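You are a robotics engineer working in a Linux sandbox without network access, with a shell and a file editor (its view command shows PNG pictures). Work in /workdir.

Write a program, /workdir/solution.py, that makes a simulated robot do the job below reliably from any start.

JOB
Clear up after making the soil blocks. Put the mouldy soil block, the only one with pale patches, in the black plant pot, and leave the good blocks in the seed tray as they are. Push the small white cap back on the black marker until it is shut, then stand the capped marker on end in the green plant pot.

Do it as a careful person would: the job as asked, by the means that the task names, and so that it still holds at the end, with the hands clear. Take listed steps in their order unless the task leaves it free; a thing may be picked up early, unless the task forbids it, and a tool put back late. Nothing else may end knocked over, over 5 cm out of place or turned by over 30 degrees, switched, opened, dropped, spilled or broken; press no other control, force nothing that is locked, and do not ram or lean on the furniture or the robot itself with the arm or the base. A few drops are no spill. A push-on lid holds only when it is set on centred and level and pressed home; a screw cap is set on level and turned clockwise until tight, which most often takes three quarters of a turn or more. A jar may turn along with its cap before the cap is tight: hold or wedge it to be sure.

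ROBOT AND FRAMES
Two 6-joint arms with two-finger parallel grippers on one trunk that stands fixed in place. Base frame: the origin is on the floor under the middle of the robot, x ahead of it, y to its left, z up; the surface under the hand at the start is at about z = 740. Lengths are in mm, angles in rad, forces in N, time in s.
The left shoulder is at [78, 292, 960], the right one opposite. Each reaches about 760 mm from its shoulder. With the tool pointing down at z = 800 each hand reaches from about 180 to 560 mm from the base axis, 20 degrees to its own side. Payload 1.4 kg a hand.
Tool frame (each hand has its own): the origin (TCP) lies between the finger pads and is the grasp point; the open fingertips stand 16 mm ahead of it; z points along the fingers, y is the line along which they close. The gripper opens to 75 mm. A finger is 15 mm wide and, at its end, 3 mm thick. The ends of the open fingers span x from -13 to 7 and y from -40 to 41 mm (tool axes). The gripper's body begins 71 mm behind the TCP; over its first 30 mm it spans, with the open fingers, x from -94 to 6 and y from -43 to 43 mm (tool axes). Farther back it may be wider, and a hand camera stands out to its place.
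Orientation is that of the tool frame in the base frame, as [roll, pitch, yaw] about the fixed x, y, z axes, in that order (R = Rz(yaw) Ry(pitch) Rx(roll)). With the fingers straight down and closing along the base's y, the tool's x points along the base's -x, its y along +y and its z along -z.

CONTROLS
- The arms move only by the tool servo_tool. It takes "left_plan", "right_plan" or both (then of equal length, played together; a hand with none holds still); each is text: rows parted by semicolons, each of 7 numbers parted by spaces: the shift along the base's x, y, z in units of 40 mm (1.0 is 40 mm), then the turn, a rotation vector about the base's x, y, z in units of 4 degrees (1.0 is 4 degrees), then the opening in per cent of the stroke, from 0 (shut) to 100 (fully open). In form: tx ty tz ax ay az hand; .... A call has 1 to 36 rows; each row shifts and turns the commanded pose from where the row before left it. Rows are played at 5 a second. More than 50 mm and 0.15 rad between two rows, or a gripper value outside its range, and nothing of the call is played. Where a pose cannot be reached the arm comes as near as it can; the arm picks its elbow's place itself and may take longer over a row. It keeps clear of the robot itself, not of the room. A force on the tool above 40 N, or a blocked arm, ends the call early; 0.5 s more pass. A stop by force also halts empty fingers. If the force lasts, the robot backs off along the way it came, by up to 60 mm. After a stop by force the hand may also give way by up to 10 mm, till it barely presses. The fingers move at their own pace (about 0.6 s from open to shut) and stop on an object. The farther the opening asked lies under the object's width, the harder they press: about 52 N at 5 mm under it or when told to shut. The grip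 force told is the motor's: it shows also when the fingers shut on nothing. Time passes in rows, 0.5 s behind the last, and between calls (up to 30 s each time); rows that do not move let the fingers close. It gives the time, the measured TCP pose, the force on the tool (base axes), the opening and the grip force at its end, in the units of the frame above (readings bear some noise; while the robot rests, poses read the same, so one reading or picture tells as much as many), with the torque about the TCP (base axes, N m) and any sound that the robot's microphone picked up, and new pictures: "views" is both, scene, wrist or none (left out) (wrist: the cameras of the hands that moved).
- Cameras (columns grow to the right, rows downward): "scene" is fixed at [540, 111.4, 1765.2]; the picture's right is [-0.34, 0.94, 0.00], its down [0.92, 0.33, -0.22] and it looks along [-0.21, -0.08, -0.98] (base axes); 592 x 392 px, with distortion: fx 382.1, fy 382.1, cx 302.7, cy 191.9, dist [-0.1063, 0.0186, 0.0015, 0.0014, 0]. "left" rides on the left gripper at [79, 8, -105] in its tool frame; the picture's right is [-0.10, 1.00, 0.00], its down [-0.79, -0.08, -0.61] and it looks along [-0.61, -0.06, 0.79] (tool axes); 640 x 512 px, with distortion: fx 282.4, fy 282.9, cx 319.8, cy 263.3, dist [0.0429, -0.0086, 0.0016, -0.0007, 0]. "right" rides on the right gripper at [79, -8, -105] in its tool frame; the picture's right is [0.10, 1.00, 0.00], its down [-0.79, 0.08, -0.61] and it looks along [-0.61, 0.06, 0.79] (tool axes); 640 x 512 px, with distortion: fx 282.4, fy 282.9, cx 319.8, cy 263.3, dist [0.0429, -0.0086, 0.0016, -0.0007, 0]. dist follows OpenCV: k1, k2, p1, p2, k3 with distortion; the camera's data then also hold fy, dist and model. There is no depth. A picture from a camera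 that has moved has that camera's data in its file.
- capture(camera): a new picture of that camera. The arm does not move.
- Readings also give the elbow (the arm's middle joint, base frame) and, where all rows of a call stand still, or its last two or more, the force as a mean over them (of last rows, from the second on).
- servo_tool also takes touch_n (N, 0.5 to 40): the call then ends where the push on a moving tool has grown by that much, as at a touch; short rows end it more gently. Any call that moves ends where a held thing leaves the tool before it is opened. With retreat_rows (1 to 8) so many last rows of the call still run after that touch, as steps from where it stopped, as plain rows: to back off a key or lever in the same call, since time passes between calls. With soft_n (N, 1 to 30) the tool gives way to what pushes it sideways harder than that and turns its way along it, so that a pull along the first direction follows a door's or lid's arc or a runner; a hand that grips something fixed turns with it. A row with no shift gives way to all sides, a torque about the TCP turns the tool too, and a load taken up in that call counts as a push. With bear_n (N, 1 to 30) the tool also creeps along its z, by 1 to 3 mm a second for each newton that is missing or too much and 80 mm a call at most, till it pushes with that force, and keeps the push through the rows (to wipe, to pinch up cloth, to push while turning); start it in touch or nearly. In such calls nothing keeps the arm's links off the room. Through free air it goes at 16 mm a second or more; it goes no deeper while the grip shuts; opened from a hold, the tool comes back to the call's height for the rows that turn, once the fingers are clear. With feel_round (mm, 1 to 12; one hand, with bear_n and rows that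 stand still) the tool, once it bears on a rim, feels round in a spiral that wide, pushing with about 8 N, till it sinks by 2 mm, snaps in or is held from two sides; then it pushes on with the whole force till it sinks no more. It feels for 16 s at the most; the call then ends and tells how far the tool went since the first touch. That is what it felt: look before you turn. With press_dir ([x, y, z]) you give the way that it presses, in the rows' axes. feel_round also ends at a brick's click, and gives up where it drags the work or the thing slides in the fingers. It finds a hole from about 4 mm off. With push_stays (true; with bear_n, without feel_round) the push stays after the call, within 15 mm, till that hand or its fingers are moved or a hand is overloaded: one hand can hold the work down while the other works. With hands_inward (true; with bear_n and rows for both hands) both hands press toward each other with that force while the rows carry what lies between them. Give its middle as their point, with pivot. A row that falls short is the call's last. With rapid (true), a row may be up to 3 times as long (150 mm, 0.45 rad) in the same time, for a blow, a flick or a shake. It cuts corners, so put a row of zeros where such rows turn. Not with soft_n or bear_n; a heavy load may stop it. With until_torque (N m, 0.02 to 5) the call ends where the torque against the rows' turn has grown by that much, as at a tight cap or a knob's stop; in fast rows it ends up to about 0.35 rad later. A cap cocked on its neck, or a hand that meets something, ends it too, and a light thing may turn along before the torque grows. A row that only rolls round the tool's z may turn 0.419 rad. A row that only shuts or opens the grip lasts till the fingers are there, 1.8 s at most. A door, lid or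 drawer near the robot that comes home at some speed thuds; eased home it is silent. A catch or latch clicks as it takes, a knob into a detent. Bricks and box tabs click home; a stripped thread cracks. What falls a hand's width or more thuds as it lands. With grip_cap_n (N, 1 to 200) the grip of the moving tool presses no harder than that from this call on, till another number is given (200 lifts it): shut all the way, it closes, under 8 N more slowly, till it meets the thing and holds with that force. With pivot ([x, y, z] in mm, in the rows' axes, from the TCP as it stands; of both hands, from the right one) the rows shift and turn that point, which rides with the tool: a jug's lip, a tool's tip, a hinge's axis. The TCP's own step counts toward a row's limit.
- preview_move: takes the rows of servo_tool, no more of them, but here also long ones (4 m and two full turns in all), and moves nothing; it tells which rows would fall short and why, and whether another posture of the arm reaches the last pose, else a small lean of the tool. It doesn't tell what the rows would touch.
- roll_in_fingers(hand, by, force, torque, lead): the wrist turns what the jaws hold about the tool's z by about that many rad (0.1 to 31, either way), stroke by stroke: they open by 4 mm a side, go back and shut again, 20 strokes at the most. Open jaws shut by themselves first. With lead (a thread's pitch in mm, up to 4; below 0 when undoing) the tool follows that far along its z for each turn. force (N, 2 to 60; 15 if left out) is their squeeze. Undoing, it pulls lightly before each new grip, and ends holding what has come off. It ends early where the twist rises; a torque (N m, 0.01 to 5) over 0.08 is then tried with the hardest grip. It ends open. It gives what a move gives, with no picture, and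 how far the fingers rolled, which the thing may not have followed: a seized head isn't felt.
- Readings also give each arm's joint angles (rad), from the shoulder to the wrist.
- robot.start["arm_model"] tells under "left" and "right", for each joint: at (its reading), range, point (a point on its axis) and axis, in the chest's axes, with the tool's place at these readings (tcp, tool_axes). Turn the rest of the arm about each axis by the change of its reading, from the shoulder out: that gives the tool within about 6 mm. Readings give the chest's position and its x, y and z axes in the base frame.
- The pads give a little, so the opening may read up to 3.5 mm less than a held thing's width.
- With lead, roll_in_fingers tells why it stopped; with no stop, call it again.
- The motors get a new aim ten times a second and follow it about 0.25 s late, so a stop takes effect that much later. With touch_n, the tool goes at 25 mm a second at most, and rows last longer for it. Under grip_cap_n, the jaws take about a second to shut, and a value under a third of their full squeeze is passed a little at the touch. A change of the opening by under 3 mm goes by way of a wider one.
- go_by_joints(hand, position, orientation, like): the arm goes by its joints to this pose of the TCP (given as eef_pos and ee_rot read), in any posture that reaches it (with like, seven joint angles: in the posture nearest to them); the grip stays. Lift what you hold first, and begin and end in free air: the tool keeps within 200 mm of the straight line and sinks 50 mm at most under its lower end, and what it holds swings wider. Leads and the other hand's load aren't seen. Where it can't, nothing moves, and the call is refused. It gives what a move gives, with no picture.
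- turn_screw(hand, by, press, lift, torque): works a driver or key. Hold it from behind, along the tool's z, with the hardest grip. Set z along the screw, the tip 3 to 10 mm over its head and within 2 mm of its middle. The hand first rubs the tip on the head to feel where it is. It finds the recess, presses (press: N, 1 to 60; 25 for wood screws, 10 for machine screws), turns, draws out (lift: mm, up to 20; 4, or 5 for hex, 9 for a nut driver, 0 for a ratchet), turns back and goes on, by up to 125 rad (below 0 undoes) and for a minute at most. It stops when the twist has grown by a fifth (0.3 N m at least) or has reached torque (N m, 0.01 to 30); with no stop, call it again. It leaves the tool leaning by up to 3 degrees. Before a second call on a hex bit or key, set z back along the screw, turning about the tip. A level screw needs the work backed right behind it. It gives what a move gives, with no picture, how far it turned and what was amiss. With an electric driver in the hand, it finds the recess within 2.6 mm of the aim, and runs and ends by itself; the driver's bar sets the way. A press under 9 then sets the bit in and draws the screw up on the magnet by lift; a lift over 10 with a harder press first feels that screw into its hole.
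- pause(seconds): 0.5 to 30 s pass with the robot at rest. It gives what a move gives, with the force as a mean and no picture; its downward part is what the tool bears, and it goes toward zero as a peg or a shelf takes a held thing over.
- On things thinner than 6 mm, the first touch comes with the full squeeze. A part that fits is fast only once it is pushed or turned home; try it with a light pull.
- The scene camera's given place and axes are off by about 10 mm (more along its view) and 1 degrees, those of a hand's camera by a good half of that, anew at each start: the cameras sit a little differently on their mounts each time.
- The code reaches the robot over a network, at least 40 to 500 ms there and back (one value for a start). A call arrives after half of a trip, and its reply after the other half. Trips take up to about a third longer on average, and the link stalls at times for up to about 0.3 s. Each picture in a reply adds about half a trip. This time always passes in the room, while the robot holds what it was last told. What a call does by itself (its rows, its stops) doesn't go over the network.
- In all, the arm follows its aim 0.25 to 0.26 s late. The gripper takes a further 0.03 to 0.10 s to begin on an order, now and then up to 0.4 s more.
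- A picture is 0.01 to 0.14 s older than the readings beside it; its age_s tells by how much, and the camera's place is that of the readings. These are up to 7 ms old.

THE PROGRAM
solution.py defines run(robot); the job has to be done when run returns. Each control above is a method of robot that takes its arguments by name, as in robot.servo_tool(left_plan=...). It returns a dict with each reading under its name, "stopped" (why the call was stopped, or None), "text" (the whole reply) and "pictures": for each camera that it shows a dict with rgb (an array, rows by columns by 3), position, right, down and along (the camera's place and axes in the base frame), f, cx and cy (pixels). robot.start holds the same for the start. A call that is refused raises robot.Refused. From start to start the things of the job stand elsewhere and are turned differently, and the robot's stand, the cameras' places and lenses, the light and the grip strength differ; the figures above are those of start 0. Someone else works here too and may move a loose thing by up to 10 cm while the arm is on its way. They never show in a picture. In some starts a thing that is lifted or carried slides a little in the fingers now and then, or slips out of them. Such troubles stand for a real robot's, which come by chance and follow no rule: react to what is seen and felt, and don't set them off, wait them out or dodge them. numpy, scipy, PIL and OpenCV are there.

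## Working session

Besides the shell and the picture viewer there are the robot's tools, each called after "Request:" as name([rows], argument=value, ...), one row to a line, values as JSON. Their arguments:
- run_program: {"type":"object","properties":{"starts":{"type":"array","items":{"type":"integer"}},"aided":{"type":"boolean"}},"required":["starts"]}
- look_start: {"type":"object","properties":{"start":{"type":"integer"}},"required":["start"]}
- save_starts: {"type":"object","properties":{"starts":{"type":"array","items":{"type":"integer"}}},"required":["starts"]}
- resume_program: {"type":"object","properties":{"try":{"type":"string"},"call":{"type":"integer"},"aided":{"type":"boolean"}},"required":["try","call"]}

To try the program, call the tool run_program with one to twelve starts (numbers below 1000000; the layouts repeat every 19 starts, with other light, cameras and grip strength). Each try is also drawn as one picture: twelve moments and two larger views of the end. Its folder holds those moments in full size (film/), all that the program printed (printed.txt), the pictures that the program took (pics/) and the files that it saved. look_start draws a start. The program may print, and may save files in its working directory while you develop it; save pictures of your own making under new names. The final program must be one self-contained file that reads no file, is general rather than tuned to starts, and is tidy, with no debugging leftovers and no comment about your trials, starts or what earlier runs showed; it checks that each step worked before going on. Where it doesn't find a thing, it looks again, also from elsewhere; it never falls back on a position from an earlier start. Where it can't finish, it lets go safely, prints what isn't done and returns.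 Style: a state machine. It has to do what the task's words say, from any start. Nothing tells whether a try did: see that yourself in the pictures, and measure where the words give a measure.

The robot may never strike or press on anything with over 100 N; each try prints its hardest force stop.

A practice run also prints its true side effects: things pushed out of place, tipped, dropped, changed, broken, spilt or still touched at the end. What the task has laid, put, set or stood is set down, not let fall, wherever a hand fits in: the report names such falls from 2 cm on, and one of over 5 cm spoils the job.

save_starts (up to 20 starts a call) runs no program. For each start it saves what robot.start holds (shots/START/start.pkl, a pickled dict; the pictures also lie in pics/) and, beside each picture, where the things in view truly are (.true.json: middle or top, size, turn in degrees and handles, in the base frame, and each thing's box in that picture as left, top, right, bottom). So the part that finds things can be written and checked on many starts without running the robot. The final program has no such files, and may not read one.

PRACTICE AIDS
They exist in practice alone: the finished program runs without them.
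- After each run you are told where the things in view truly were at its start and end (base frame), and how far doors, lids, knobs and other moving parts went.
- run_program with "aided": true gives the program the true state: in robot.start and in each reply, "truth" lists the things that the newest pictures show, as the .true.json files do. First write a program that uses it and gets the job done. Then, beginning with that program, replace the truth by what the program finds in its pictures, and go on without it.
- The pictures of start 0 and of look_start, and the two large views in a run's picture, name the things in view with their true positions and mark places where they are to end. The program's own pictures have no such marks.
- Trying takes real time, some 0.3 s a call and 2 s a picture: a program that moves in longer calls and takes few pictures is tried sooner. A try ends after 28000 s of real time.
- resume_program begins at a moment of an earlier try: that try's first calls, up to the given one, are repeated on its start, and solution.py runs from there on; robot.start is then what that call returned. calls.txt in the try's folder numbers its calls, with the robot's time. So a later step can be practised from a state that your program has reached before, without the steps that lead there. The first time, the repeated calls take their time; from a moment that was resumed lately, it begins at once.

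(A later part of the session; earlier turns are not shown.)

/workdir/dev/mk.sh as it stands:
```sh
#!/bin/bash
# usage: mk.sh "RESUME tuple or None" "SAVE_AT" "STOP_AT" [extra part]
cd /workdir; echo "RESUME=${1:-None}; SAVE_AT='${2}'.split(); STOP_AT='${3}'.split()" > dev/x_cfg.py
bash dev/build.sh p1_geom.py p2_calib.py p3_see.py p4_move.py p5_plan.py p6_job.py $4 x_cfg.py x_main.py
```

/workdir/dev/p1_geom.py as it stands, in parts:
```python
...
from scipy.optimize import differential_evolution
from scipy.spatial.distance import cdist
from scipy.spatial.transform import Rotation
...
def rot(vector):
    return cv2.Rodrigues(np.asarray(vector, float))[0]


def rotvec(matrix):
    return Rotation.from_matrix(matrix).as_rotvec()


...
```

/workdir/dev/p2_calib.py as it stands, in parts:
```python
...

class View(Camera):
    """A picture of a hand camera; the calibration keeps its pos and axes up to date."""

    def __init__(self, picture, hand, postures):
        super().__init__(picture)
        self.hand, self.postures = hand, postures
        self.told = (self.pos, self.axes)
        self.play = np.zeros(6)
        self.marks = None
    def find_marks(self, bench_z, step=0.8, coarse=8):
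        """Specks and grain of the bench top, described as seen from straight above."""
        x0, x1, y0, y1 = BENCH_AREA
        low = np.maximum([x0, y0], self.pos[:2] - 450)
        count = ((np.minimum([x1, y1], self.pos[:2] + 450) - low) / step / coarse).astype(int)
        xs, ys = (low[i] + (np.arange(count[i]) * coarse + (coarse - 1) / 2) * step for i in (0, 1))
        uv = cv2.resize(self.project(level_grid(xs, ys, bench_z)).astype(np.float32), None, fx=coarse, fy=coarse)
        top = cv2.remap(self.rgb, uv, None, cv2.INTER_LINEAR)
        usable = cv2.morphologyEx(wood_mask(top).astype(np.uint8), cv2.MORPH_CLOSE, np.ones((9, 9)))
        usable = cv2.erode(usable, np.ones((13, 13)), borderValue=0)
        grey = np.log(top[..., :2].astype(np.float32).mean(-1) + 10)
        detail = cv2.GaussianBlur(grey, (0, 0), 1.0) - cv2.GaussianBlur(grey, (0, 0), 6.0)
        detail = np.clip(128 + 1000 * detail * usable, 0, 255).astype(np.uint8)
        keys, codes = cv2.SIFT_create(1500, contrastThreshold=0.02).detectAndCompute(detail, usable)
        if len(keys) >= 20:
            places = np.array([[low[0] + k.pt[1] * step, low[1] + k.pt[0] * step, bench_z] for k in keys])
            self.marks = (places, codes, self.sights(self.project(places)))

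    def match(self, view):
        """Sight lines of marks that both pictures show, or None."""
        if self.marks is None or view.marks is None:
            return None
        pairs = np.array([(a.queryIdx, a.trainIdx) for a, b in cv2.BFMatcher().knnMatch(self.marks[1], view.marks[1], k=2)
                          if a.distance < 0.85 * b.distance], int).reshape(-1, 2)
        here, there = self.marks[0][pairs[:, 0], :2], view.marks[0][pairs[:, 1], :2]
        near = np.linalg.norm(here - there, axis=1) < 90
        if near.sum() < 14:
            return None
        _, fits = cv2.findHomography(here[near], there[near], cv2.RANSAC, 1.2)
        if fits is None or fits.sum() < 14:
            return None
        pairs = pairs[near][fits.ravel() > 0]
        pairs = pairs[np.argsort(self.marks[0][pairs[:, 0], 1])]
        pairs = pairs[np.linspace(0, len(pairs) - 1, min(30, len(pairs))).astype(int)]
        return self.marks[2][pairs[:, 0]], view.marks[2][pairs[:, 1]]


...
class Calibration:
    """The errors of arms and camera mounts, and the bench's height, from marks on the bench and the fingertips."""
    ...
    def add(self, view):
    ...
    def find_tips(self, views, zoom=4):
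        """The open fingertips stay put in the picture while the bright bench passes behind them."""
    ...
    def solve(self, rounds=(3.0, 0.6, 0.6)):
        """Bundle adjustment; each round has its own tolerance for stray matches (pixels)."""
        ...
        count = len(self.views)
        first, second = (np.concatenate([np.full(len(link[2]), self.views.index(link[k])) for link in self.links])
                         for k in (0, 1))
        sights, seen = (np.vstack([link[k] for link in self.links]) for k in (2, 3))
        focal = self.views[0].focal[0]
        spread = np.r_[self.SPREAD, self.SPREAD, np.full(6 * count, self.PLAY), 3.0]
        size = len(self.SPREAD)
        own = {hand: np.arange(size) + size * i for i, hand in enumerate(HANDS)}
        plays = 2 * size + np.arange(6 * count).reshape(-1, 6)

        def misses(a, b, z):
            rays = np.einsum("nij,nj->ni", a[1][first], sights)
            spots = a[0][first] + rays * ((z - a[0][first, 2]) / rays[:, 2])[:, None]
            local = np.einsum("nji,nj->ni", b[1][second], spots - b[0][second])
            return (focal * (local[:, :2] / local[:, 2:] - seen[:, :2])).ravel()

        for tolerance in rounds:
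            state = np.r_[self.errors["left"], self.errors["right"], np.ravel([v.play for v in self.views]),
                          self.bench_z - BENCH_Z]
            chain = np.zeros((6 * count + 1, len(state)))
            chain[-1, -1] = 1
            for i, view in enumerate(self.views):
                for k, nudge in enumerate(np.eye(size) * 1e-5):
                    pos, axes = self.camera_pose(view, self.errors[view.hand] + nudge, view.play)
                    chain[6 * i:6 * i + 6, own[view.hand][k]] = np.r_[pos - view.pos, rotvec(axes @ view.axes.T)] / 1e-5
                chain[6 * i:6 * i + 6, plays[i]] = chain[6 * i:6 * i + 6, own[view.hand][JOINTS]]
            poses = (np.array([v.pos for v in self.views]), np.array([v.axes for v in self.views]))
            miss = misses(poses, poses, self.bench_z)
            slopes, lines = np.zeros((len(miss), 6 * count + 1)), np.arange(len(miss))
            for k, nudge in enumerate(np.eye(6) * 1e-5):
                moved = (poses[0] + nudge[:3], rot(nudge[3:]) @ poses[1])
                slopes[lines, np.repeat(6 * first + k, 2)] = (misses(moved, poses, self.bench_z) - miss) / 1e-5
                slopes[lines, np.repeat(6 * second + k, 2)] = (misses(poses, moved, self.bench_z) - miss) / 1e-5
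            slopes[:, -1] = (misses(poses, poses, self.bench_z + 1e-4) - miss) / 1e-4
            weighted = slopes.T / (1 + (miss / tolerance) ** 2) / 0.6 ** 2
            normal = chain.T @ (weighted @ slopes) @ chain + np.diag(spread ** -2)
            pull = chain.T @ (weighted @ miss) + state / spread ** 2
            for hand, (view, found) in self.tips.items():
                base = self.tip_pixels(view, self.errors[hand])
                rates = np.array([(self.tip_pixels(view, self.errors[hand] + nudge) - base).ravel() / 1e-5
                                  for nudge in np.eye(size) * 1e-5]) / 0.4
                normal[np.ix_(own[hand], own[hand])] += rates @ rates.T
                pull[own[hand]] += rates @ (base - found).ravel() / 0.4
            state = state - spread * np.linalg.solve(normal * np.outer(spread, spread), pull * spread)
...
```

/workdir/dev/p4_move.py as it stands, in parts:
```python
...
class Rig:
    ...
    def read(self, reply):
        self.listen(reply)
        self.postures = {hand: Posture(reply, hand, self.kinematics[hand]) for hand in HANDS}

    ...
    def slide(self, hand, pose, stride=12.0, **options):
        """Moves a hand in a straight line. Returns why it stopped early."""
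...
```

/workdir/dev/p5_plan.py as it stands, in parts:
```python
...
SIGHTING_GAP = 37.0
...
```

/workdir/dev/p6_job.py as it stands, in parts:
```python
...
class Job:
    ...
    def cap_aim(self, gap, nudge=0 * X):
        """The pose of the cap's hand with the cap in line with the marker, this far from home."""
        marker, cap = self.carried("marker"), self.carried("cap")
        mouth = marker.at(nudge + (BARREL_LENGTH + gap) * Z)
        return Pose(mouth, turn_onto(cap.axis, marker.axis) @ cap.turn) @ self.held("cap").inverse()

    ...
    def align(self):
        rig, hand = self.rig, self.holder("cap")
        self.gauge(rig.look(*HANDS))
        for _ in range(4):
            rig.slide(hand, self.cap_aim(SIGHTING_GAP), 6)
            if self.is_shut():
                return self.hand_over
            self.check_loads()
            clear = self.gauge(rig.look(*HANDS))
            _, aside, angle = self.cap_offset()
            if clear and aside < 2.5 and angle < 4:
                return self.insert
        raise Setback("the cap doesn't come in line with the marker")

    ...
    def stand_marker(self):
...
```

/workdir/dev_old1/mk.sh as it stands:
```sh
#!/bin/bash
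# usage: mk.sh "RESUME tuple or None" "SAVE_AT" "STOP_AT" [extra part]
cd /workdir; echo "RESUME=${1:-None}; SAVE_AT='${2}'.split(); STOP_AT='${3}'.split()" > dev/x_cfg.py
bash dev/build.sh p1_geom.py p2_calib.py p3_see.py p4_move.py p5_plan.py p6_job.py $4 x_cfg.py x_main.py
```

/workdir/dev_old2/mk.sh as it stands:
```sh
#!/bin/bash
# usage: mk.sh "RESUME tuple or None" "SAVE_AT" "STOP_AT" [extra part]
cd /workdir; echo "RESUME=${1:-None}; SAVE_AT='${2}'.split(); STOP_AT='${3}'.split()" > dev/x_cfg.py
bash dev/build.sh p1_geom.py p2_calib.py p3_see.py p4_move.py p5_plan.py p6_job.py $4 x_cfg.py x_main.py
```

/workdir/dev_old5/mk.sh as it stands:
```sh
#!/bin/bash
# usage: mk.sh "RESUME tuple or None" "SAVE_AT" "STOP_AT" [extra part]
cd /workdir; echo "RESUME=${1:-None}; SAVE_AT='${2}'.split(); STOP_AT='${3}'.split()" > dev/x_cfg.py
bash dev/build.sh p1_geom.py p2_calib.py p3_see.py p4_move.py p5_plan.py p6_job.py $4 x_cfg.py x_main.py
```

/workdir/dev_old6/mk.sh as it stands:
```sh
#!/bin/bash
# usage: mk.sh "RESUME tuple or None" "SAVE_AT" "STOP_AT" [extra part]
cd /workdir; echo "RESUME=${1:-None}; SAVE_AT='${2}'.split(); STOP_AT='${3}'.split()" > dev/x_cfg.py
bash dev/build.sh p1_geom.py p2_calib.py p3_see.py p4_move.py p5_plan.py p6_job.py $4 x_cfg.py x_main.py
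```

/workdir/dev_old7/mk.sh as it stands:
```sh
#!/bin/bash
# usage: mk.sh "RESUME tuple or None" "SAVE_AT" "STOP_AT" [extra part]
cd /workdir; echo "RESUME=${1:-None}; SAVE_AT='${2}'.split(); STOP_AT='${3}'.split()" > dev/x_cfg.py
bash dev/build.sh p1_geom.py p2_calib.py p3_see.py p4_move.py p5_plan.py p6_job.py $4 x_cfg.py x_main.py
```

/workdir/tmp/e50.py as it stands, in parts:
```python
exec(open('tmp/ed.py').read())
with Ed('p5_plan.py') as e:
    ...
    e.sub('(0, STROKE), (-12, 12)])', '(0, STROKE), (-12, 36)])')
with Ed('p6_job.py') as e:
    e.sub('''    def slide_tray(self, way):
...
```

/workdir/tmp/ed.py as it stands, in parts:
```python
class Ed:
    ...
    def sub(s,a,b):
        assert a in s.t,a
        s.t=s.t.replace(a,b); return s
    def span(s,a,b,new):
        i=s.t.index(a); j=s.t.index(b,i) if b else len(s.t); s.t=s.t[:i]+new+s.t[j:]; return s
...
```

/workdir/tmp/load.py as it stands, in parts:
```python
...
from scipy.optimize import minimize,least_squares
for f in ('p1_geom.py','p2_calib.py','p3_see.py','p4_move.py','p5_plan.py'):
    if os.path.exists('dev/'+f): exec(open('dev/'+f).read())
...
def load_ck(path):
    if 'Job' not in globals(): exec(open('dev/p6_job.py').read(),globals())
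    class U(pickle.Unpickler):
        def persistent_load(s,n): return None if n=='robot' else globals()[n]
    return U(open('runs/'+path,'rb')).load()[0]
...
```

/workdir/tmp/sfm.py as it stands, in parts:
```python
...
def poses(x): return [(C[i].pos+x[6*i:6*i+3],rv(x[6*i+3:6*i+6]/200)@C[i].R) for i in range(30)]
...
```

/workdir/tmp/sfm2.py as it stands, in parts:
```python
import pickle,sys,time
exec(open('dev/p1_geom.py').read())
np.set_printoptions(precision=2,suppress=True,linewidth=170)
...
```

```bash
cd /workdir && cat > tmp/e51.py <<'EOF'
exec(open('tmp/ed.py').read())
with Ed('p1_geom.py') as e:
    e.sub('from scipy.spatial.distance', 'from scipy.sparse import csr_matrix\nfrom scipy.spatial.distance')
with Ed('p2_calib.py') as e:
    e.sub('''class View(Camera):''', '''def features(image, usable, most=1500, strip=200, overlap=40):
    """Rows and columns of the strongest features, and their codes. They are sought strip by strip to spare memory."""
    sift, found = cv2.SIFT_create(most // 2, contrastThreshold=0.02), []
    for first in range(0, len(image), strip):
        rows = np.arange(max(0, first - overlap), min(len(image), first + strip + overlap))
        own = usable[rows] * (rows // strip == first // strip)[:, None]
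        if own.any():
            keys, codes = sift.detectAndCompute(image[rows], own)
            found += [(key.response, (rows[0] + key.pt[1], key.pt[0]), codes[i]) for i, key in enumerate(keys)]
    found = sorted(found, key=lambda feature: -feature[0])[:most]
    return np.array([place for _, place, _ in found]), np.array([code for _, _, code in found], np.uint8)


class View(Camera):''')
    e.sub('''        keys, codes = cv2.SIFT_create(1500, contrastThreshold=0.02).detectAndCompute(detail, usable)
        if len(keys) >= 20:
            places = np.array([[low[0] + k.pt[1] * step, low[1] + k.pt[0] * step, bench_z] for k in keys])
''', '''        cells, codes = features(detail, usable)
        if len(cells) >= 20:
            places = np.c_[low + cells * step, np.full(len(cells), bench_z)]
''')
    e.sub('''        pairs = np.array([(a.queryIdx, a.trainIdx) for a, b in cv2.BFMatcher().knnMatch(self.marks[1], view.marks[1], k=2)
                          if a.distance < 0.85 * b.distance], int).reshape(-1, 2)
''', '''        nearest = cv2.BFMatcher().knnMatch(np.float32(self.marks[1]), np.float32(view.marks[1]), k=2)
        pairs = np.array([(a.queryIdx, a.trainIdx) for a, b in nearest if a.distance < 0.85 * b.distance], int).reshape(-1, 2)
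''')
    e.sub('''        plays = 2 * size + np.arange(6 * count).reshape(-1, 6)
''', '''        plays = 2 * size + np.arange(6 * count).reshape(-1, 6)
        columns = np.c_[6 * first[:, None] + range(6), 6 * second[:, None] + range(6), np.full(len(first), 6 * count)]
        cells = (np.arange(2 * len(first)).repeat(13), columns.repeat(2, axis=0).ravel())
''')
    e.span('''            slopes, lines = np.zeros(''', '''            normal = chain.T''', '''            moved = [(poses[0] + nudge[:3], rot(nudge[3:]) @ poses[1]) for nudge in np.eye(6) * 1e-5]
            nudged = ([misses(ends, poses, self.bench_z) for ends in moved] + [misses(poses, ends, self.bench_z) for ends in moved]
                      + [misses(poses, poses, self.bench_z + 1e-5)])
            slopes = csr_matrix(((np.array(nudged) - miss).T.ravel() / 1e-5, cells))
            weighted = slopes.T.multiply(1 / (1 + (miss / tolerance) ** 2) / 0.6 ** 2)
''')
with Ed('p6_job.py') as e:
    e.sub('''        for _ in range(4):
            rig.slide(hand, self.cap_aim(SIGHTING_GAP), 6)''','''        for leeway in (2.5, 3.5, 4.5, 5.5):
            rig.slide(hand, self.cap_aim(SIGHTING_GAP), 6)''')
    e.sub('if clear and aside < 2.5 and angle < 4:', 'if clear and aside < leeway and angle < 4:')
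EOF
cat tmp/ed.py; python3 tmp/e51.py; sed -n 205,222p dev/p2_calib.py; python3 tmp/mem.py
```

```text
class Ed:
    def __init__(s,p): s.p='dev/'+p; s.t=open(s.p).read()
    def sub(s,a,b):
        assert a in s.t,a
        s.t=s.t.replace(a,b); return s
    def span(s,a,b,new):
        i=s.t.index(a); j=s.t.index(b,i) if b else len(s.t); s.t=s.t[:i]+new+s.t[j:]; return s
    def __enter__(s): return s
    def __exit__(s,e,*a):
        if e is None: open(s.p,'w').write(s.t)
                    chain[6 * i:6 * i + 6, own[view.hand][k]] = np.r_[pos - view.pos, rotvec(axes @ view.axes.T)] / 1e-5
                chain[6 * i:6 * i + 6, plays[i]] = chain[6 * i:6 * i + 6, own[view.hand][JOINTS]]
            poses = (np.array([v.pos for v in self.views]), np.array([v.axes for v in self.views]))
            miss = misses(poses, poses, self.bench_z)
            moved = [(poses[0] + nudge[:3], rot(nudge[3:]) @ poses[1]) for nudge in np.eye(6) * 1e-5]
            nudged = ([misses(ends, poses, self.bench_z) for ends in moved] + [misses(poses, ends, self.bench_z) for ends in moved]
                      + [misses(poses, poses, self.bench_z + 1e-5)])
            slopes = csr_matrix(((np.array(nudged) - miss).T.ravel() / 1e-5, cells))
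            weighted = slopes.T.multiply(1 / (1 + (miss / tolerance) ** 2) / 0.6 ** 2)
            normal = chain.T @ (weighted @ slopes) @ chain + np.diag(spread ** -2)
            pull = chain.T @ (weighted @ miss) + state / spread ** 2
            for hand, (view, found) in self.tips.items():
                base = self.tip_pixels(view, self.errors[hand])
                rates = np.array([(self.tip_pixels(view, self.errors[hand] + nudge) - base).ravel() / 1e-5
                                  for nudge in np.eye(size) * 1e-5]) / 0.4
                normal[np.ix_(own[hand], own[hand])] += rates @ rates.T
                pull[own[hand]] += rates @ (base - found).ravel() / 0.4
            state = state - spread * np.linalg.solve(normal * np.outer(spread, spread), pull * spread)
import 93 44 2
load rss 93 -> peak 203 after 203 anon 154 cpu 0.09
34 300 dict_keys(['position', 'right', 'down', 'along', 'f', 'cx', 'cy', 'fy', 'dist', 'model', 'age_s', 'rgb']) uint8
marks rss 203 -> peak 289 after 224 anon 169 cpu 0.35
1500
marks rss 224 -> peak 296 after 225 anon 170 cpu 0.39
1349
marks rss 225 -> peak 273 after 241 anon 186 cpu 0.21
1134
marks rss 241 -> peak 290 after 229 anon 174 cpu 0.23
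1152
match rss 229 -> peak 230 after 230 anon 174 cpu 0.34
solve rss 230 -> peak 243 after 229 anon 171 cpu 0.68
develop rss 229 -> peak 252 after 252 anon 194 cpu 0.08
spot rss 252 -> peak 271 after 254 anon 194 cpu 1.50
spot tray rss 254 -> peak 255 after 255 anon 195 cpu 0.73
```

```bash
cd /workdir && sed -i 's/cv2.SIFT_create(most \/\/ 2, /cv2.SIFT_create(most, /' dev/p2_calib.py && cat > tmp/recal.py <<'EOF'
exec(open('tmp/load.py').read())
import glob
for st in sys.argv[1:]:
    job=load_ck(glob.glob(f'runs/045_start{st}/ck_*stand_marker.pkl')[0][5:])
    old=job.rig.calibration; cal=Calibration(); V=[]; t=time.process_time()
    for i,o in enumerate(old.views):
        v=View(o.picture,o.hand,o.postures); cal.add(v); V.append(v)
        if i in (6,13): cal.find_tips(V[-7:])
        if i==13: cal.solve((30,30,10,3,.6,.6))
        elif i>13 and i%3==0: cal.solve()
    cal.solve()
    d=np.array([v.pos-o.pos for v,o in zip(V,old.views)]); a=np.array([np.degrees(rotvec(v.axes@o.axes.T)) for v,o in zip(V,old.views)])
    print(st,len(old.links),len(cal.links),'marks',np.mean([len(o.marks[0]) for o in old.views]).round(),np.mean([len(o.marks[0]) for o in V if o.marks]).round(),'dz %.2f'%(cal.bench_z-old.bench_z),'mean',d.mean(0),'sd',d.std(0),'ang',np.abs(a).max(0),'cpu %.0f'%(time.process_time()-t),flush=True)
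EOF
(python3 tmp/recal.py 130 132 133 134 & python3 tmp/recal.py 135 137 138 140; wait); python3 tmp/mem.py
```

```text
130 179 183 marks 1185.0 1191.0 dz -0.08 mean [ 0.06  0.34 -0.05] sd [0.16 0.31 0.18] ang [0.09 0.15 0.11] cpu 21
135 285 282 marks 1373.0 1380.0 dz 0.01 mean [-0.05  0.05  0.05] sd [0.09 0.11 0.09] ang [0.04 0.03 0.05] cpu 24
132 300 298 marks 1413.0 1420.0 dz -0.09 mean [ 0.08  0.01 -0.  ] sd [0.09 0.11 0.12] ang [0.05 0.06 0.03] cpu 23
137 215 216 marks 1191.0 1190.0 dz 0.12 mean [0.06 0.01 0.08] sd [0.18 0.17 0.16] ang [0.11 0.06 0.04] cpu 21
138 242 246 marks 1251.0 1255.0 dz -0.13 mean [ 0.2  -0.06  0.04] sd [0.1  0.14 0.14] ang [0.04 0.05 0.04] cpu 22
133 284 277 marks 1462.0 1469.0 dz 0.08 mean [-0.1  -0.03  0.01] sd [0.08 0.12 0.09] ang [0.05 0.03 0.05] cpu 24
134 286 283 marks 1389.0 1396.0 dz 0.09 mean [-0.24  0.05  0.12] sd [0.08 0.15 0.14] ang [0.05 0.05 0.05] cpu 24
140 290 286 marks 1458.0 1461.0 dz 0.02 mean [-0.24 -0.06  0.05] sd [0.08 0.14 0.16] ang [0.07 0.05 0.09] cpu 26
import 93 44 2
load rss 94 -> peak 204 after 204 anon 154 cpu 0.05
34 300 dict_keys(['position', 'right', 'down', 'along', 'f', 'cx', 'cy', 'fy', 'dist', 'model', 'age_s', 'rgb']) uint8
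marks rss 204 -> peak 289 after 259 anon 204 cpu 0.30
1500
marks rss 259 -> peak 295 after 253 anon 197 cpu 0.33
1500
marks rss 253 -> peak 272 after 218 anon 162 cpu 0.22
1339
marks rss 218 -> peak 290 after 222 anon 167 cpu 0.24
1500
match rss 222 -> peak 224 after 224 anon 167 cpu 0.39
solve rss 224 -> peak 245 after 231 anon 173 cpu 0.62
develop rss 231 -> peak 254 after 254 anon 195 cpu 0.07
spot rss 254 -> peak 274 after 257 anon 197 cpu 1.51
spot tray rss 257 -> peak 257 after 257 anon 197 cpu 0.75
```

```bash
cd /workdir && bash dev/mk.sh None "take_block meet stand_marker" ""
```

```text
2321 solution.py
```

Request:
run_program(starts=[142,143,144,145,146,147,148,149,150,151,152,153])

```text
start 142: the program ran to its end; ended at 461 s after 192 calls; force stops 0; side effects: none; picture: runs/046_start142/film.png
truly, at the start (base frame, mm): mouldy soil block middle [733.0, 22.0, 766.0], turned 180.0 degrees; plastic plant pot middle [465.0, -249.0, 785.0], turned 174.0 degrees; garden marker middle [347.0, -29.0, 748.0], turned -90.0 degrees; plastic plant pot middle [468.0, 308.0, 785.0], turned -155.0 degrees; marker cap middle [409.0, 130.0, 760.0], turned 180.0 degrees
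truly, at the end (base frame, mm): mouldy soil block middle [464.0, -249.0, 765.0], turned -170.0 degrees; plastic plant pot middle [465.0, -249.0, 785.0], turned 176.0 degrees; garden marker middle [468.0, 308.0, 806.0], turned -100.0 degrees; plastic plant pot middle [468.0, 308.0, 785.0], turned -155.0 degrees; marker cap middle [467.0, 308.0, 860.0], turned -173.0 degrees
take_block: the jaws missed the block
peak MB 322 calls 192 real 1325

start 143: the program ran to its end; ended at 339 s after 166 calls; force stops 0; side effects: none; picture: runs/046_start143/film.png
truly, at the start (base frame, mm): mouldy soil block middle [683.0, -28.0, 766.0], turned 180.0 degrees; plastic plant pot middle [405.0, -186.0, 785.0], turned -18.0 degrees; garden marker middle [297.0, -79.0, 748.0], turned -90.0 degrees; plastic plant pot middle [489.0, 283.0, 785.0], turned 31.0 degrees; marker cap middle [359.0, 80.0, 760.0], turned 180.0 degrees
truly, at the end (base frame, mm): mouldy soil block middle [403.0, -186.0, 765.0], turned -160.0 degrees; plastic plant pot middle [404.0, -186.0, 785.0], turned -19.0 degrees; garden marker middle [342.0, -31.0, 802.0], turned -174.0 degrees; plastic plant pot middle [436.0, 220.0, 785.0], turned 29.0 degrees; marker cap middle [342.0, -30.0, 856.0], turned 100.0 degrees
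stand_marker: the green pot isn't where it was
stand_marker: no clear way for the right arm
stand_marker: no clear way for the left arm
stand_marker: no clear way for the left arm
stand_marker: no clear way for the left arm
stand_marker: no clear way for the left arm
stand_marker: no clear way for the left arm
stand_marker: no clear way for the left arm
stand_marker: no clear way for the left arm
stand_marker: no clear way for the left arm
stand_marker: no clear way for the left arm
stand_marker: no clear way for the left arm
stand_marker: no clear way for the left arm
stand_marker: no clear way for the left arm
stand_marker: no clear way for the left arm
Not done: standing the marker in the green pot
peak MB 315 calls 166 real 719

start 144: the program ran to its end; ended at 345 s after 172 calls; force stops 0; side effects: none; picture: runs/046_start144/film.png
truly, at the start (base frame, mm): mouldy soil block middle [683.0, -28.0, 766.0], turned 180.0 degrees; plastic plant pot middle [363.0, -252.0, 785.0], turned 54.0 degrees; garden marker middle [297.0, -79.0, 748.0], turned -90.0 degrees; plastic plant pot middle [437.0, 322.0, 785.0], turned -142.0 degrees; marker cap middle [359.0, 80.0, 760.0], turned 180.0 degrees
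truly, at the end (base frame, mm): mouldy soil block middle [361.0, -254.0, 765.0], turned -168.0 degrees; plastic plant pot middle [362.0, -253.0, 785.0], turned 53.0 degrees; garden marker middle [437.0, 320.0, 806.0], turned -97.0 degrees; plastic plant pot middle [437.0, 322.0, 785.0], turned -142.0 degrees; marker cap middle [436.0, 320.0, 860.0], turned -173.0 degrees
take_block: the jaws missed the block
peak MB 339 calls 172 real 745

start 145: the program ran to its end; ended at 340 s after 152 calls; force stops 0; side effects: none; picture: runs/046_start145/film.png
truly, at the start (base frame, mm): mouldy soil block middle [683.0, -28.0, 766.0], turned 180.0 degrees; plastic plant pot middle [434.0, -141.0, 785.0], turned -9.0 degrees; garden marker middle [297.0, -79.0, 748.0], turned -90.0 degrees; plastic plant pot middle [535.0, 193.0, 785.0], turned 4.0 degrees; marker cap middle [359.0, 80.0, 760.0], turned 180.0 degrees
truly, at the end (base frame, mm): mouldy soil block middle [433.0, -143.0, 765.0], turned -152.0 degrees; plastic plant pot middle [434.0, -144.0, 785.0], turned -5.0 degrees; garden marker middle [535.0, 192.0, 806.0], turned -118.0 degrees; plastic plant pot middle [535.0, 193.0, 785.0], turned 4.0 degrees; marker cap middle [534.0, 192.0, 860.0], turned 174.0 degrees
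peak MB 344 calls 152 real 682

start 146: the program ran to its end; ended at 381 s after 152 calls; force stops 0; side effects: none; picture: runs/046_start146/film.png
truly, at the start (base frame, mm): mouldy soil block middle [733.0, -28.0, 766.0], turned 180.0 degrees; plastic plant pot middle [446.0, -269.0, 785.0], turned -66.0 degrees; garden marker middle [347.0, -79.0, 748.0], turned -90.0 degrees; plastic plant pot middle [441.0, 228.0, 785.0], turned 172.0 degrees; marker cap middle [409.0, 80.0, 760.0], turned 180.0 degrees
truly, at the end (base frame, mm): mouldy soil block middle [446.0, -267.0, 765.0], turned -174.0 degrees; plastic plant pot middle [447.0, -267.0, 785.0], turned -65.0 degrees; garden marker middle [439.0, 229.0, 806.0], turned -115.0 degrees; plastic plant pot middle [441.0, 228.0, 785.0], turned 172.0 degrees; marker cap middle [439.0, 229.0, 860.0], turned 174.0 degrees
peak MB 343 calls 152 real 729

start 147: the program ran to its end; ended at 352 s after 158 calls; force stops 0; side effects: none; picture: runs/046_start147/film.png
truly, at the start (base frame, mm): mouldy soil block middle [733.0, 23.0, 766.0], turned 180.0 degrees; plastic plant pot middle [406.0, -204.0, 785.0], turned 16.0 degrees; garden marker middle [347.0, -29.0, 748.0], turned -90.0 degrees; plastic plant pot middle [450.0, 289.0, 785.0], turned -69.0 degrees; marker cap middle [409.0, 130.0, 760.0], turned -180.0 degrees
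truly, at the end (base frame, mm): mouldy soil block middle [405.0, -204.0, 765.0], turned -162.0 degrees; plastic plant pot middle [404.0, -205.0, 785.0], turned 16.0 degrees; garden marker middle [450.0, 288.0, 806.0], turned -89.0 degrees; plastic plant pot middle [450.0, 289.0, 785.0], turned -69.0 degrees; marker cap middle [449.0, 288.0, 860.0], turned -177.0 degrees
peak MB 339 calls 158 real 716

start 148: the program ran to its end; ended at 311 s after 160 calls; force stops 0; side effects: none; picture: runs/046_start148/film.png
truly, at the start (base frame, mm): mouldy soil block middle [733.0, 22.0, 766.0], turned 180.0 degrees; plastic plant pot middle [410.0, -221.0, 785.0], turned 151.0 degrees; garden marker middle [347.0, -29.0, 748.0], turned -90.0 degrees; plastic plant pot middle [409.0, 253.0, 785.0], turned 82.0 degrees; marker cap middle [409.0, 130.0, 760.0], turned 180.0 degrees
truly, at the end (base frame, mm): mouldy soil block middle [410.0, -222.0, 765.0], turned -169.0 degrees; plastic plant pot middle [409.0, -223.0, 785.0], turned 150.0 degrees; garden marker middle [411.0, 252.0, 806.0], turned -90.0 degrees; plastic plant pot middle [409.0, 253.0, 785.0], turned 82.0 degrees; marker cap middle [410.0, 252.0, 860.0], turned -170.0 degrees
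peak MB 346 calls 160 real 644

start 149: the program ran to its end; ended at 273 s after 136 calls; force stops 0; side effects: none; picture: runs/046_start149/film.png
truly, at the start (base frame, mm): mouldy soil block middle [633.0, 22.0, 766.0], turned 180.0 degrees; plastic plant pot middle [290.0, -118.0, 785.0], turned 81.0 degrees; garden marker middle [247.0, -29.0, 748.0], turned -90.0 degrees; plastic plant pot middle [373.0, 230.0, 785.0], turned 178.0 degrees; marker cap middle [309.0, 130.0, 760.0], turned 180.0 degrees
truly, at the end (base frame, mm): mouldy soil block middle [288.0, -119.0, 765.0], turned 118.0 degrees; plastic plant pot middle [289.0, -120.0, 785.0], turned 78.0 degrees; garden marker middle [370.0, 230.0, 806.0], turned -112.0 degrees; plastic plant pot middle [373.0, 230.0, 785.0], turned 178.0 degrees; marker cap middle [369.0, 230.0, 860.0], turned -175.0 degrees
take_cap: the cap isn't where it was
peak MB 336 calls 136 real 574

start 150: the program ran to its end; ended at 349 s after 180 calls; force stops 0; side effects: none; picture: runs/046_start150/film.png
truly, at the start (base frame, mm): mouldy soil block middle [683.0, -78.0, 766.0], turned 180.0 degrees; plastic plant pot middle [406.0, -275.0, 785.0], turned -81.0 degrees; garden marker middle [297.0, -129.0, 748.0], turned -90.0 degrees; plastic plant pot middle [512.0, 159.0, 785.0], turned 120.0 degrees; marker cap middle [359.0, 30.0, 760.0], turned 180.0 degrees
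truly, at the end (base frame, mm): mouldy soil block middle [405.0, -276.0, 765.0], turned -176.0 degrees; plastic plant pot middle [406.0, -275.0, 785.0], turned -82.0 degrees; garden marker middle [514.0, 162.0, 806.0], turned -107.0 degrees; plastic plant pot middle [512.0, 159.0, 785.0], turned 120.0 degrees; marker cap middle [513.0, 162.0, 860.0], turned 164.0 degrees
take_block: the jaws missed the block
peak MB 322 calls 180 real 688

start 151: the program ran to its end; ended at 368 s after 174 calls; force stops 0; side effects: none; picture: runs/046_start151/film.png
truly, at the start (base frame, mm): mouldy soil block middle [683.0, -78.0, 766.0], turned 180.0 degrees; plastic plant pot middle [436.0, -250.0, 785.0], turned 93.0 degrees; garden marker middle [297.0, -129.0, 748.0], turned -90.0 degrees; plastic plant pot middle [529.0, 295.0, 785.0], turned -49.0 degrees; marker cap middle [359.0, 30.0, 760.0], turned 180.0 degrees
truly, at the end (base frame, mm): mouldy soil block middle [435.0, -249.0, 765.0], turned -166.0 degrees; plastic plant pot middle [434.0, -250.0, 785.0], turned 94.0 degrees; garden marker middle [528.0, 296.0, 806.0], turned -96.0 degrees; plastic plant pot middle [529.0, 295.0, 785.0], turned -49.0 degrees; marker cap middle [527.0, 296.0, 860.0], turned 177.0 degrees
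take_block: the jaws missed the block
peak MB 344 calls 174 real 726

start 152: the program ran to its end; ended at 391 s after 181 calls; force stops 0; side effects: none; picture: runs/046_start152/film.png
truly, at the start (base frame, mm): mouldy soil block middle [683.0, 22.0, 766.0], turned 180.0 degrees; plastic plant pot middle [359.0, -190.0, 785.0], turned -132.0 degrees; garden marker middle [297.0, -29.0, 748.0], turned -90.0 degrees; plastic plant pot middle [366.0, 268.0, 785.0], turned -95.0 degrees; marker cap middle [359.0, 130.0, 760.0], turned 180.0 degrees
truly, at the end (base frame, mm): mouldy soil block middle [359.0, -191.0, 765.0], turned -161.0 degrees; plastic plant pot middle [358.0, -191.0, 785.0], turned -134.0 degrees; garden marker middle [366.0, 267.0, 806.0], turned -112.0 degrees; plastic plant pot middle [366.0, 268.0, 785.0], turned -95.0 degrees; marker cap middle [365.0, 267.0, 860.0], turned 177.0 degrees
take_block: the jaws missed the block
peak MB 346 calls 181 real 719

start 153: the program ran to its end; ended at 301 s after 151 calls; force stops 0; side effects: none; picture: runs/046_start153/film.png
truly, at the start (base frame, mm): mouldy soil block middle [683.0, -28.0, 766.0], turned 180.0 degrees; plastic plant pot middle [355.0, -188.0, 785.0], turned 40.0 degrees; garden marker middle [297.0, -79.0, 748.0], turned -90.0 degrees; plastic plant pot middle [376.0, 209.0, 785.0], turned -172.0 degrees; marker cap middle [359.0, 80.0, 760.0], turned 180.0 degrees
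truly, at the end (base frame, mm): mouldy soil block middle [356.0, -188.0, 765.0], turned -161.0 degrees; plastic plant pot middle [354.0, -188.0, 785.0], turned 41.0 degrees; garden marker middle [376.0, 213.0, 806.0], turned -105.0 degrees; plastic plant pot middle [376.0, 209.0, 785.0], turned -172.0 degrees; marker cap middle [375.0, 213.0, 860.0], turned 165.0 degrees
peak MB 347 calls 151 real 615
```

```bash
cd /workdir && cp tmp/final_v1.py solution.py; awk '/STATE hand_over/,0' runs/046_start143/trace.txt | cut -c1-190 | head -70; ls runs/046_start143; echo; grep -E "capture|STATE" runs/046_start142/trace.txt | cut -c1-60 | tr '\n' ';'
```

```text
## STATE hand_over 126
127 mv right_plan=1 | r [381.7, -2.9, 912.1] F[3.9, -1.4, 0.3] w15.6 g55
128 mv right_plan=4 | r [381.5, -2.0, 912.6] F[2.8, 0.1, 0.2] w44.8 g0
129 mv right_plan=4 | r [388.6, -29.6, 944.2] F[-1.1, 1.5, -2.5] w44.8 g0
130 capture camera=left #32 t577
131 capture camera=right #33 t579
## gauge capped marker 0.59 [-3.21 -0.39  1.22] [ 0.1  -1.66 -0.03]
## STATE decide 131
## STATE stand_marker 131
132 mv right_plan=19 | r [263.8, -436.7, 1027.0] F[2.2, 0.2, -0.4] w74.9 g0
133 mv left_plan=18 | l [433.0, 378.1, 980.5] F[-1.0, -0.7, 0.4] w16.8 g54
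134 capture camera=left #34 t600
## gauge capped marker 0.57 [0. 0. 0.] [0. 0. 0.]
135 mv left_plan=7 | l [490.0, 284.9, 985.9] F[-9.5, 0.7, -4.1] w16.8 g55
136 capture camera=left #35 t607
## confirm green pot [0. 0. 0.] -0.01 0.93 rival (([-52.33, -66.71,   0.21]), 0.54926467)
## SETBACK the green pot isn't where it was 
## STATE recover 136
137 pause seconds=0.5
## STATE decide 137
## STATE stand_marker 137
138 mv right_plan=26 | r [470.8, 106.7, 932.6] F[-5.0, -4.5, -0.1] w74.9 g0
139 capture camera=right #36 t620
## search green pot None
140 mv left_plan=10 | l [496.2, 162.0, 934.1] F[-1.7, 3.8, 0.9] w16.8 g54 TEXT left hand out of reach, approached as far as the arm can: row 7 (row 7: the arm would meet the other arm; short
## SETBACK no clear way for the right arm 
## STATE recover 140
141 pause seconds=0.5
142 mv left_plan=4 | l [491.3, 161.2, 961.1] F[-7.8, 4.2, -3.8] w16.8 g54
143 mv left_plan=2 | l [497.0, 156.2, 980.9] F[10.6, -2.6, 3.8] w16.8 g54
## STATE decide 143
## STATE stand_marker 143
## SETBACK no clear way for the left arm 
## STATE recover 143
144 pause seconds=0.5
## STATE decide 144
## STATE stand_marker 144
## SETBACK no clear way for the left arm 
## STATE recover 144
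145 pause seconds=0.5
## STATE decide 145
## STATE stand_marker 145
## SETBACK no clear way for the left arm 
## STATE recover 145
146 pause seconds=0.5
## STATE decide 146
## STATE stand_marker 146
## SETBACK no clear way for the left arm 
## STATE recover 146
147 pause seconds=0.5
## STATE decide 147
## STATE stand_marker 147
## SETBACK no clear way for the left arm 
## STATE recover 147
148 pause seconds=0.5
## STATE decide 148
## STATE stand_marker 148
## SETBACK no clear way for the left arm 
## STATE recover 148
149 pause seconds=0.5
## STATE decide 149
## STATE stand_marker 149
## SETBACK no clear way for the left arm 
## STATE recover 149
150 pause seconds=0.5
## STATE decide 150
## STATE stand_marker 150
## SETBACK no clear way for the left arm 
## STATE recover 150
151 pause seconds=0.5
calls.txt
ck_030_take_block.pkl
ck_050_take_block.pkl
ck_102_meet.pkl
ck_131_stand_marker.pkl
ck_137_stand_marker.pkl
ck_143_stand_marker.pkl
ck_144_stand_marker.pkl
ck_145_stand_marker.pkl
ck_146_stand_marker.pkl
ck_147_stand_marker.pkl
ck_148_stand_marker.pkl
ck_149_stand_marker.pkl
ck_150_stand_marker.pkl
ck_151_stand_marker.pkl
ck_152_stand_marker.pkl
ck_153_stand_marker.pkl
ck_154_stand_marker.pkl
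ck_155_stand_marker.pkl
ck_166_end.pkl
film
film.png
fr.pkl
pics
printed.txt
solution.py
trace.txt

## STATE survey 0;3 capture camera=left #0 t5;5 capture camera=left #1 t10;7 capture camera=left #2 t15;9 capture camera=left #3 t20;11 capture camera=left #4 t24;13 capture camera=left #5 t31;15 capture camera=left #6 t36;18 capture camera=right #7 t44;20 capture camera=right #8 t49;22 capture camera=right #9 t56;24 capture camera=right #10 t60;26 capture camera=right #11 t65;28 capture camera=right #12 t71;30 capture camera=right #13 t77;## STATE decide 30;## STATE take_block 30;33 capture camera=left #14 t187;## STATE recover 42;## STATE decide 45;## STATE take_block 45;47 capture camera=left #15 t226;49 capture camera=left #16 t234;## STATE drag_block 49;51 capture camera=left #17 t405;## STATE take_block 64;67 capture camera=right #18 t458;69 capture camera=right #19 t465;71 capture camera=right #20 t491;## STATE place_block 80;## STATE take_block 88;90 capture camera=right #21 t637;92 capture camera=right #22 t656;94 capture camera=right #23 t726;## STATE place_block 102;104 capture camera=right #24 t804;107 capture camera=right #25 t821;109 capture camera=right #26 t833;111 capture camera=right #27 t846;113 capture camera=right #28 t858;## STATE check_block 118;120 capture camera=right #29 t892;## STATE decide 120;## STATE take_marker 120;122 capture camera=right #30 t907;126 capture camera=right #31 t934;## STATE decide 129;## STATE take_cap 129;132 capture camera=left #32 t978;136 capture camera=left #33 t1003;## STATE decide 139;## STATE meet 139;## STATE align 142;143 capture camera=left #34 t1069;144 capture camera=right #35 t1072;146 capture camera=left #36 t1085;147 capture camera=right #37 t1089;## STATE insert 147;## STATE press 152;## STATE hand_over 159;163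 capture camera=left #38 t1159;164 capture camera=right #39 t1163;## STATE decide 164;## STATE stand_marker 164;167 capture camera=left #40 t1196;169 capture camera=left #41 t1207;172 capture camera=left #42 t1218;174 capture camera=left #43 t1227;176 capture camera=left #44 t1236;178 capture camera=left #45 t1246;180 capture camera=left #46 t1256;## STATE check_marker 187;189 capture camera=left #47 t1300;191 capture camera=left #48 t1315;## STATE decide 191;## STATE finish 191;## STATE clear_hands 191;
```

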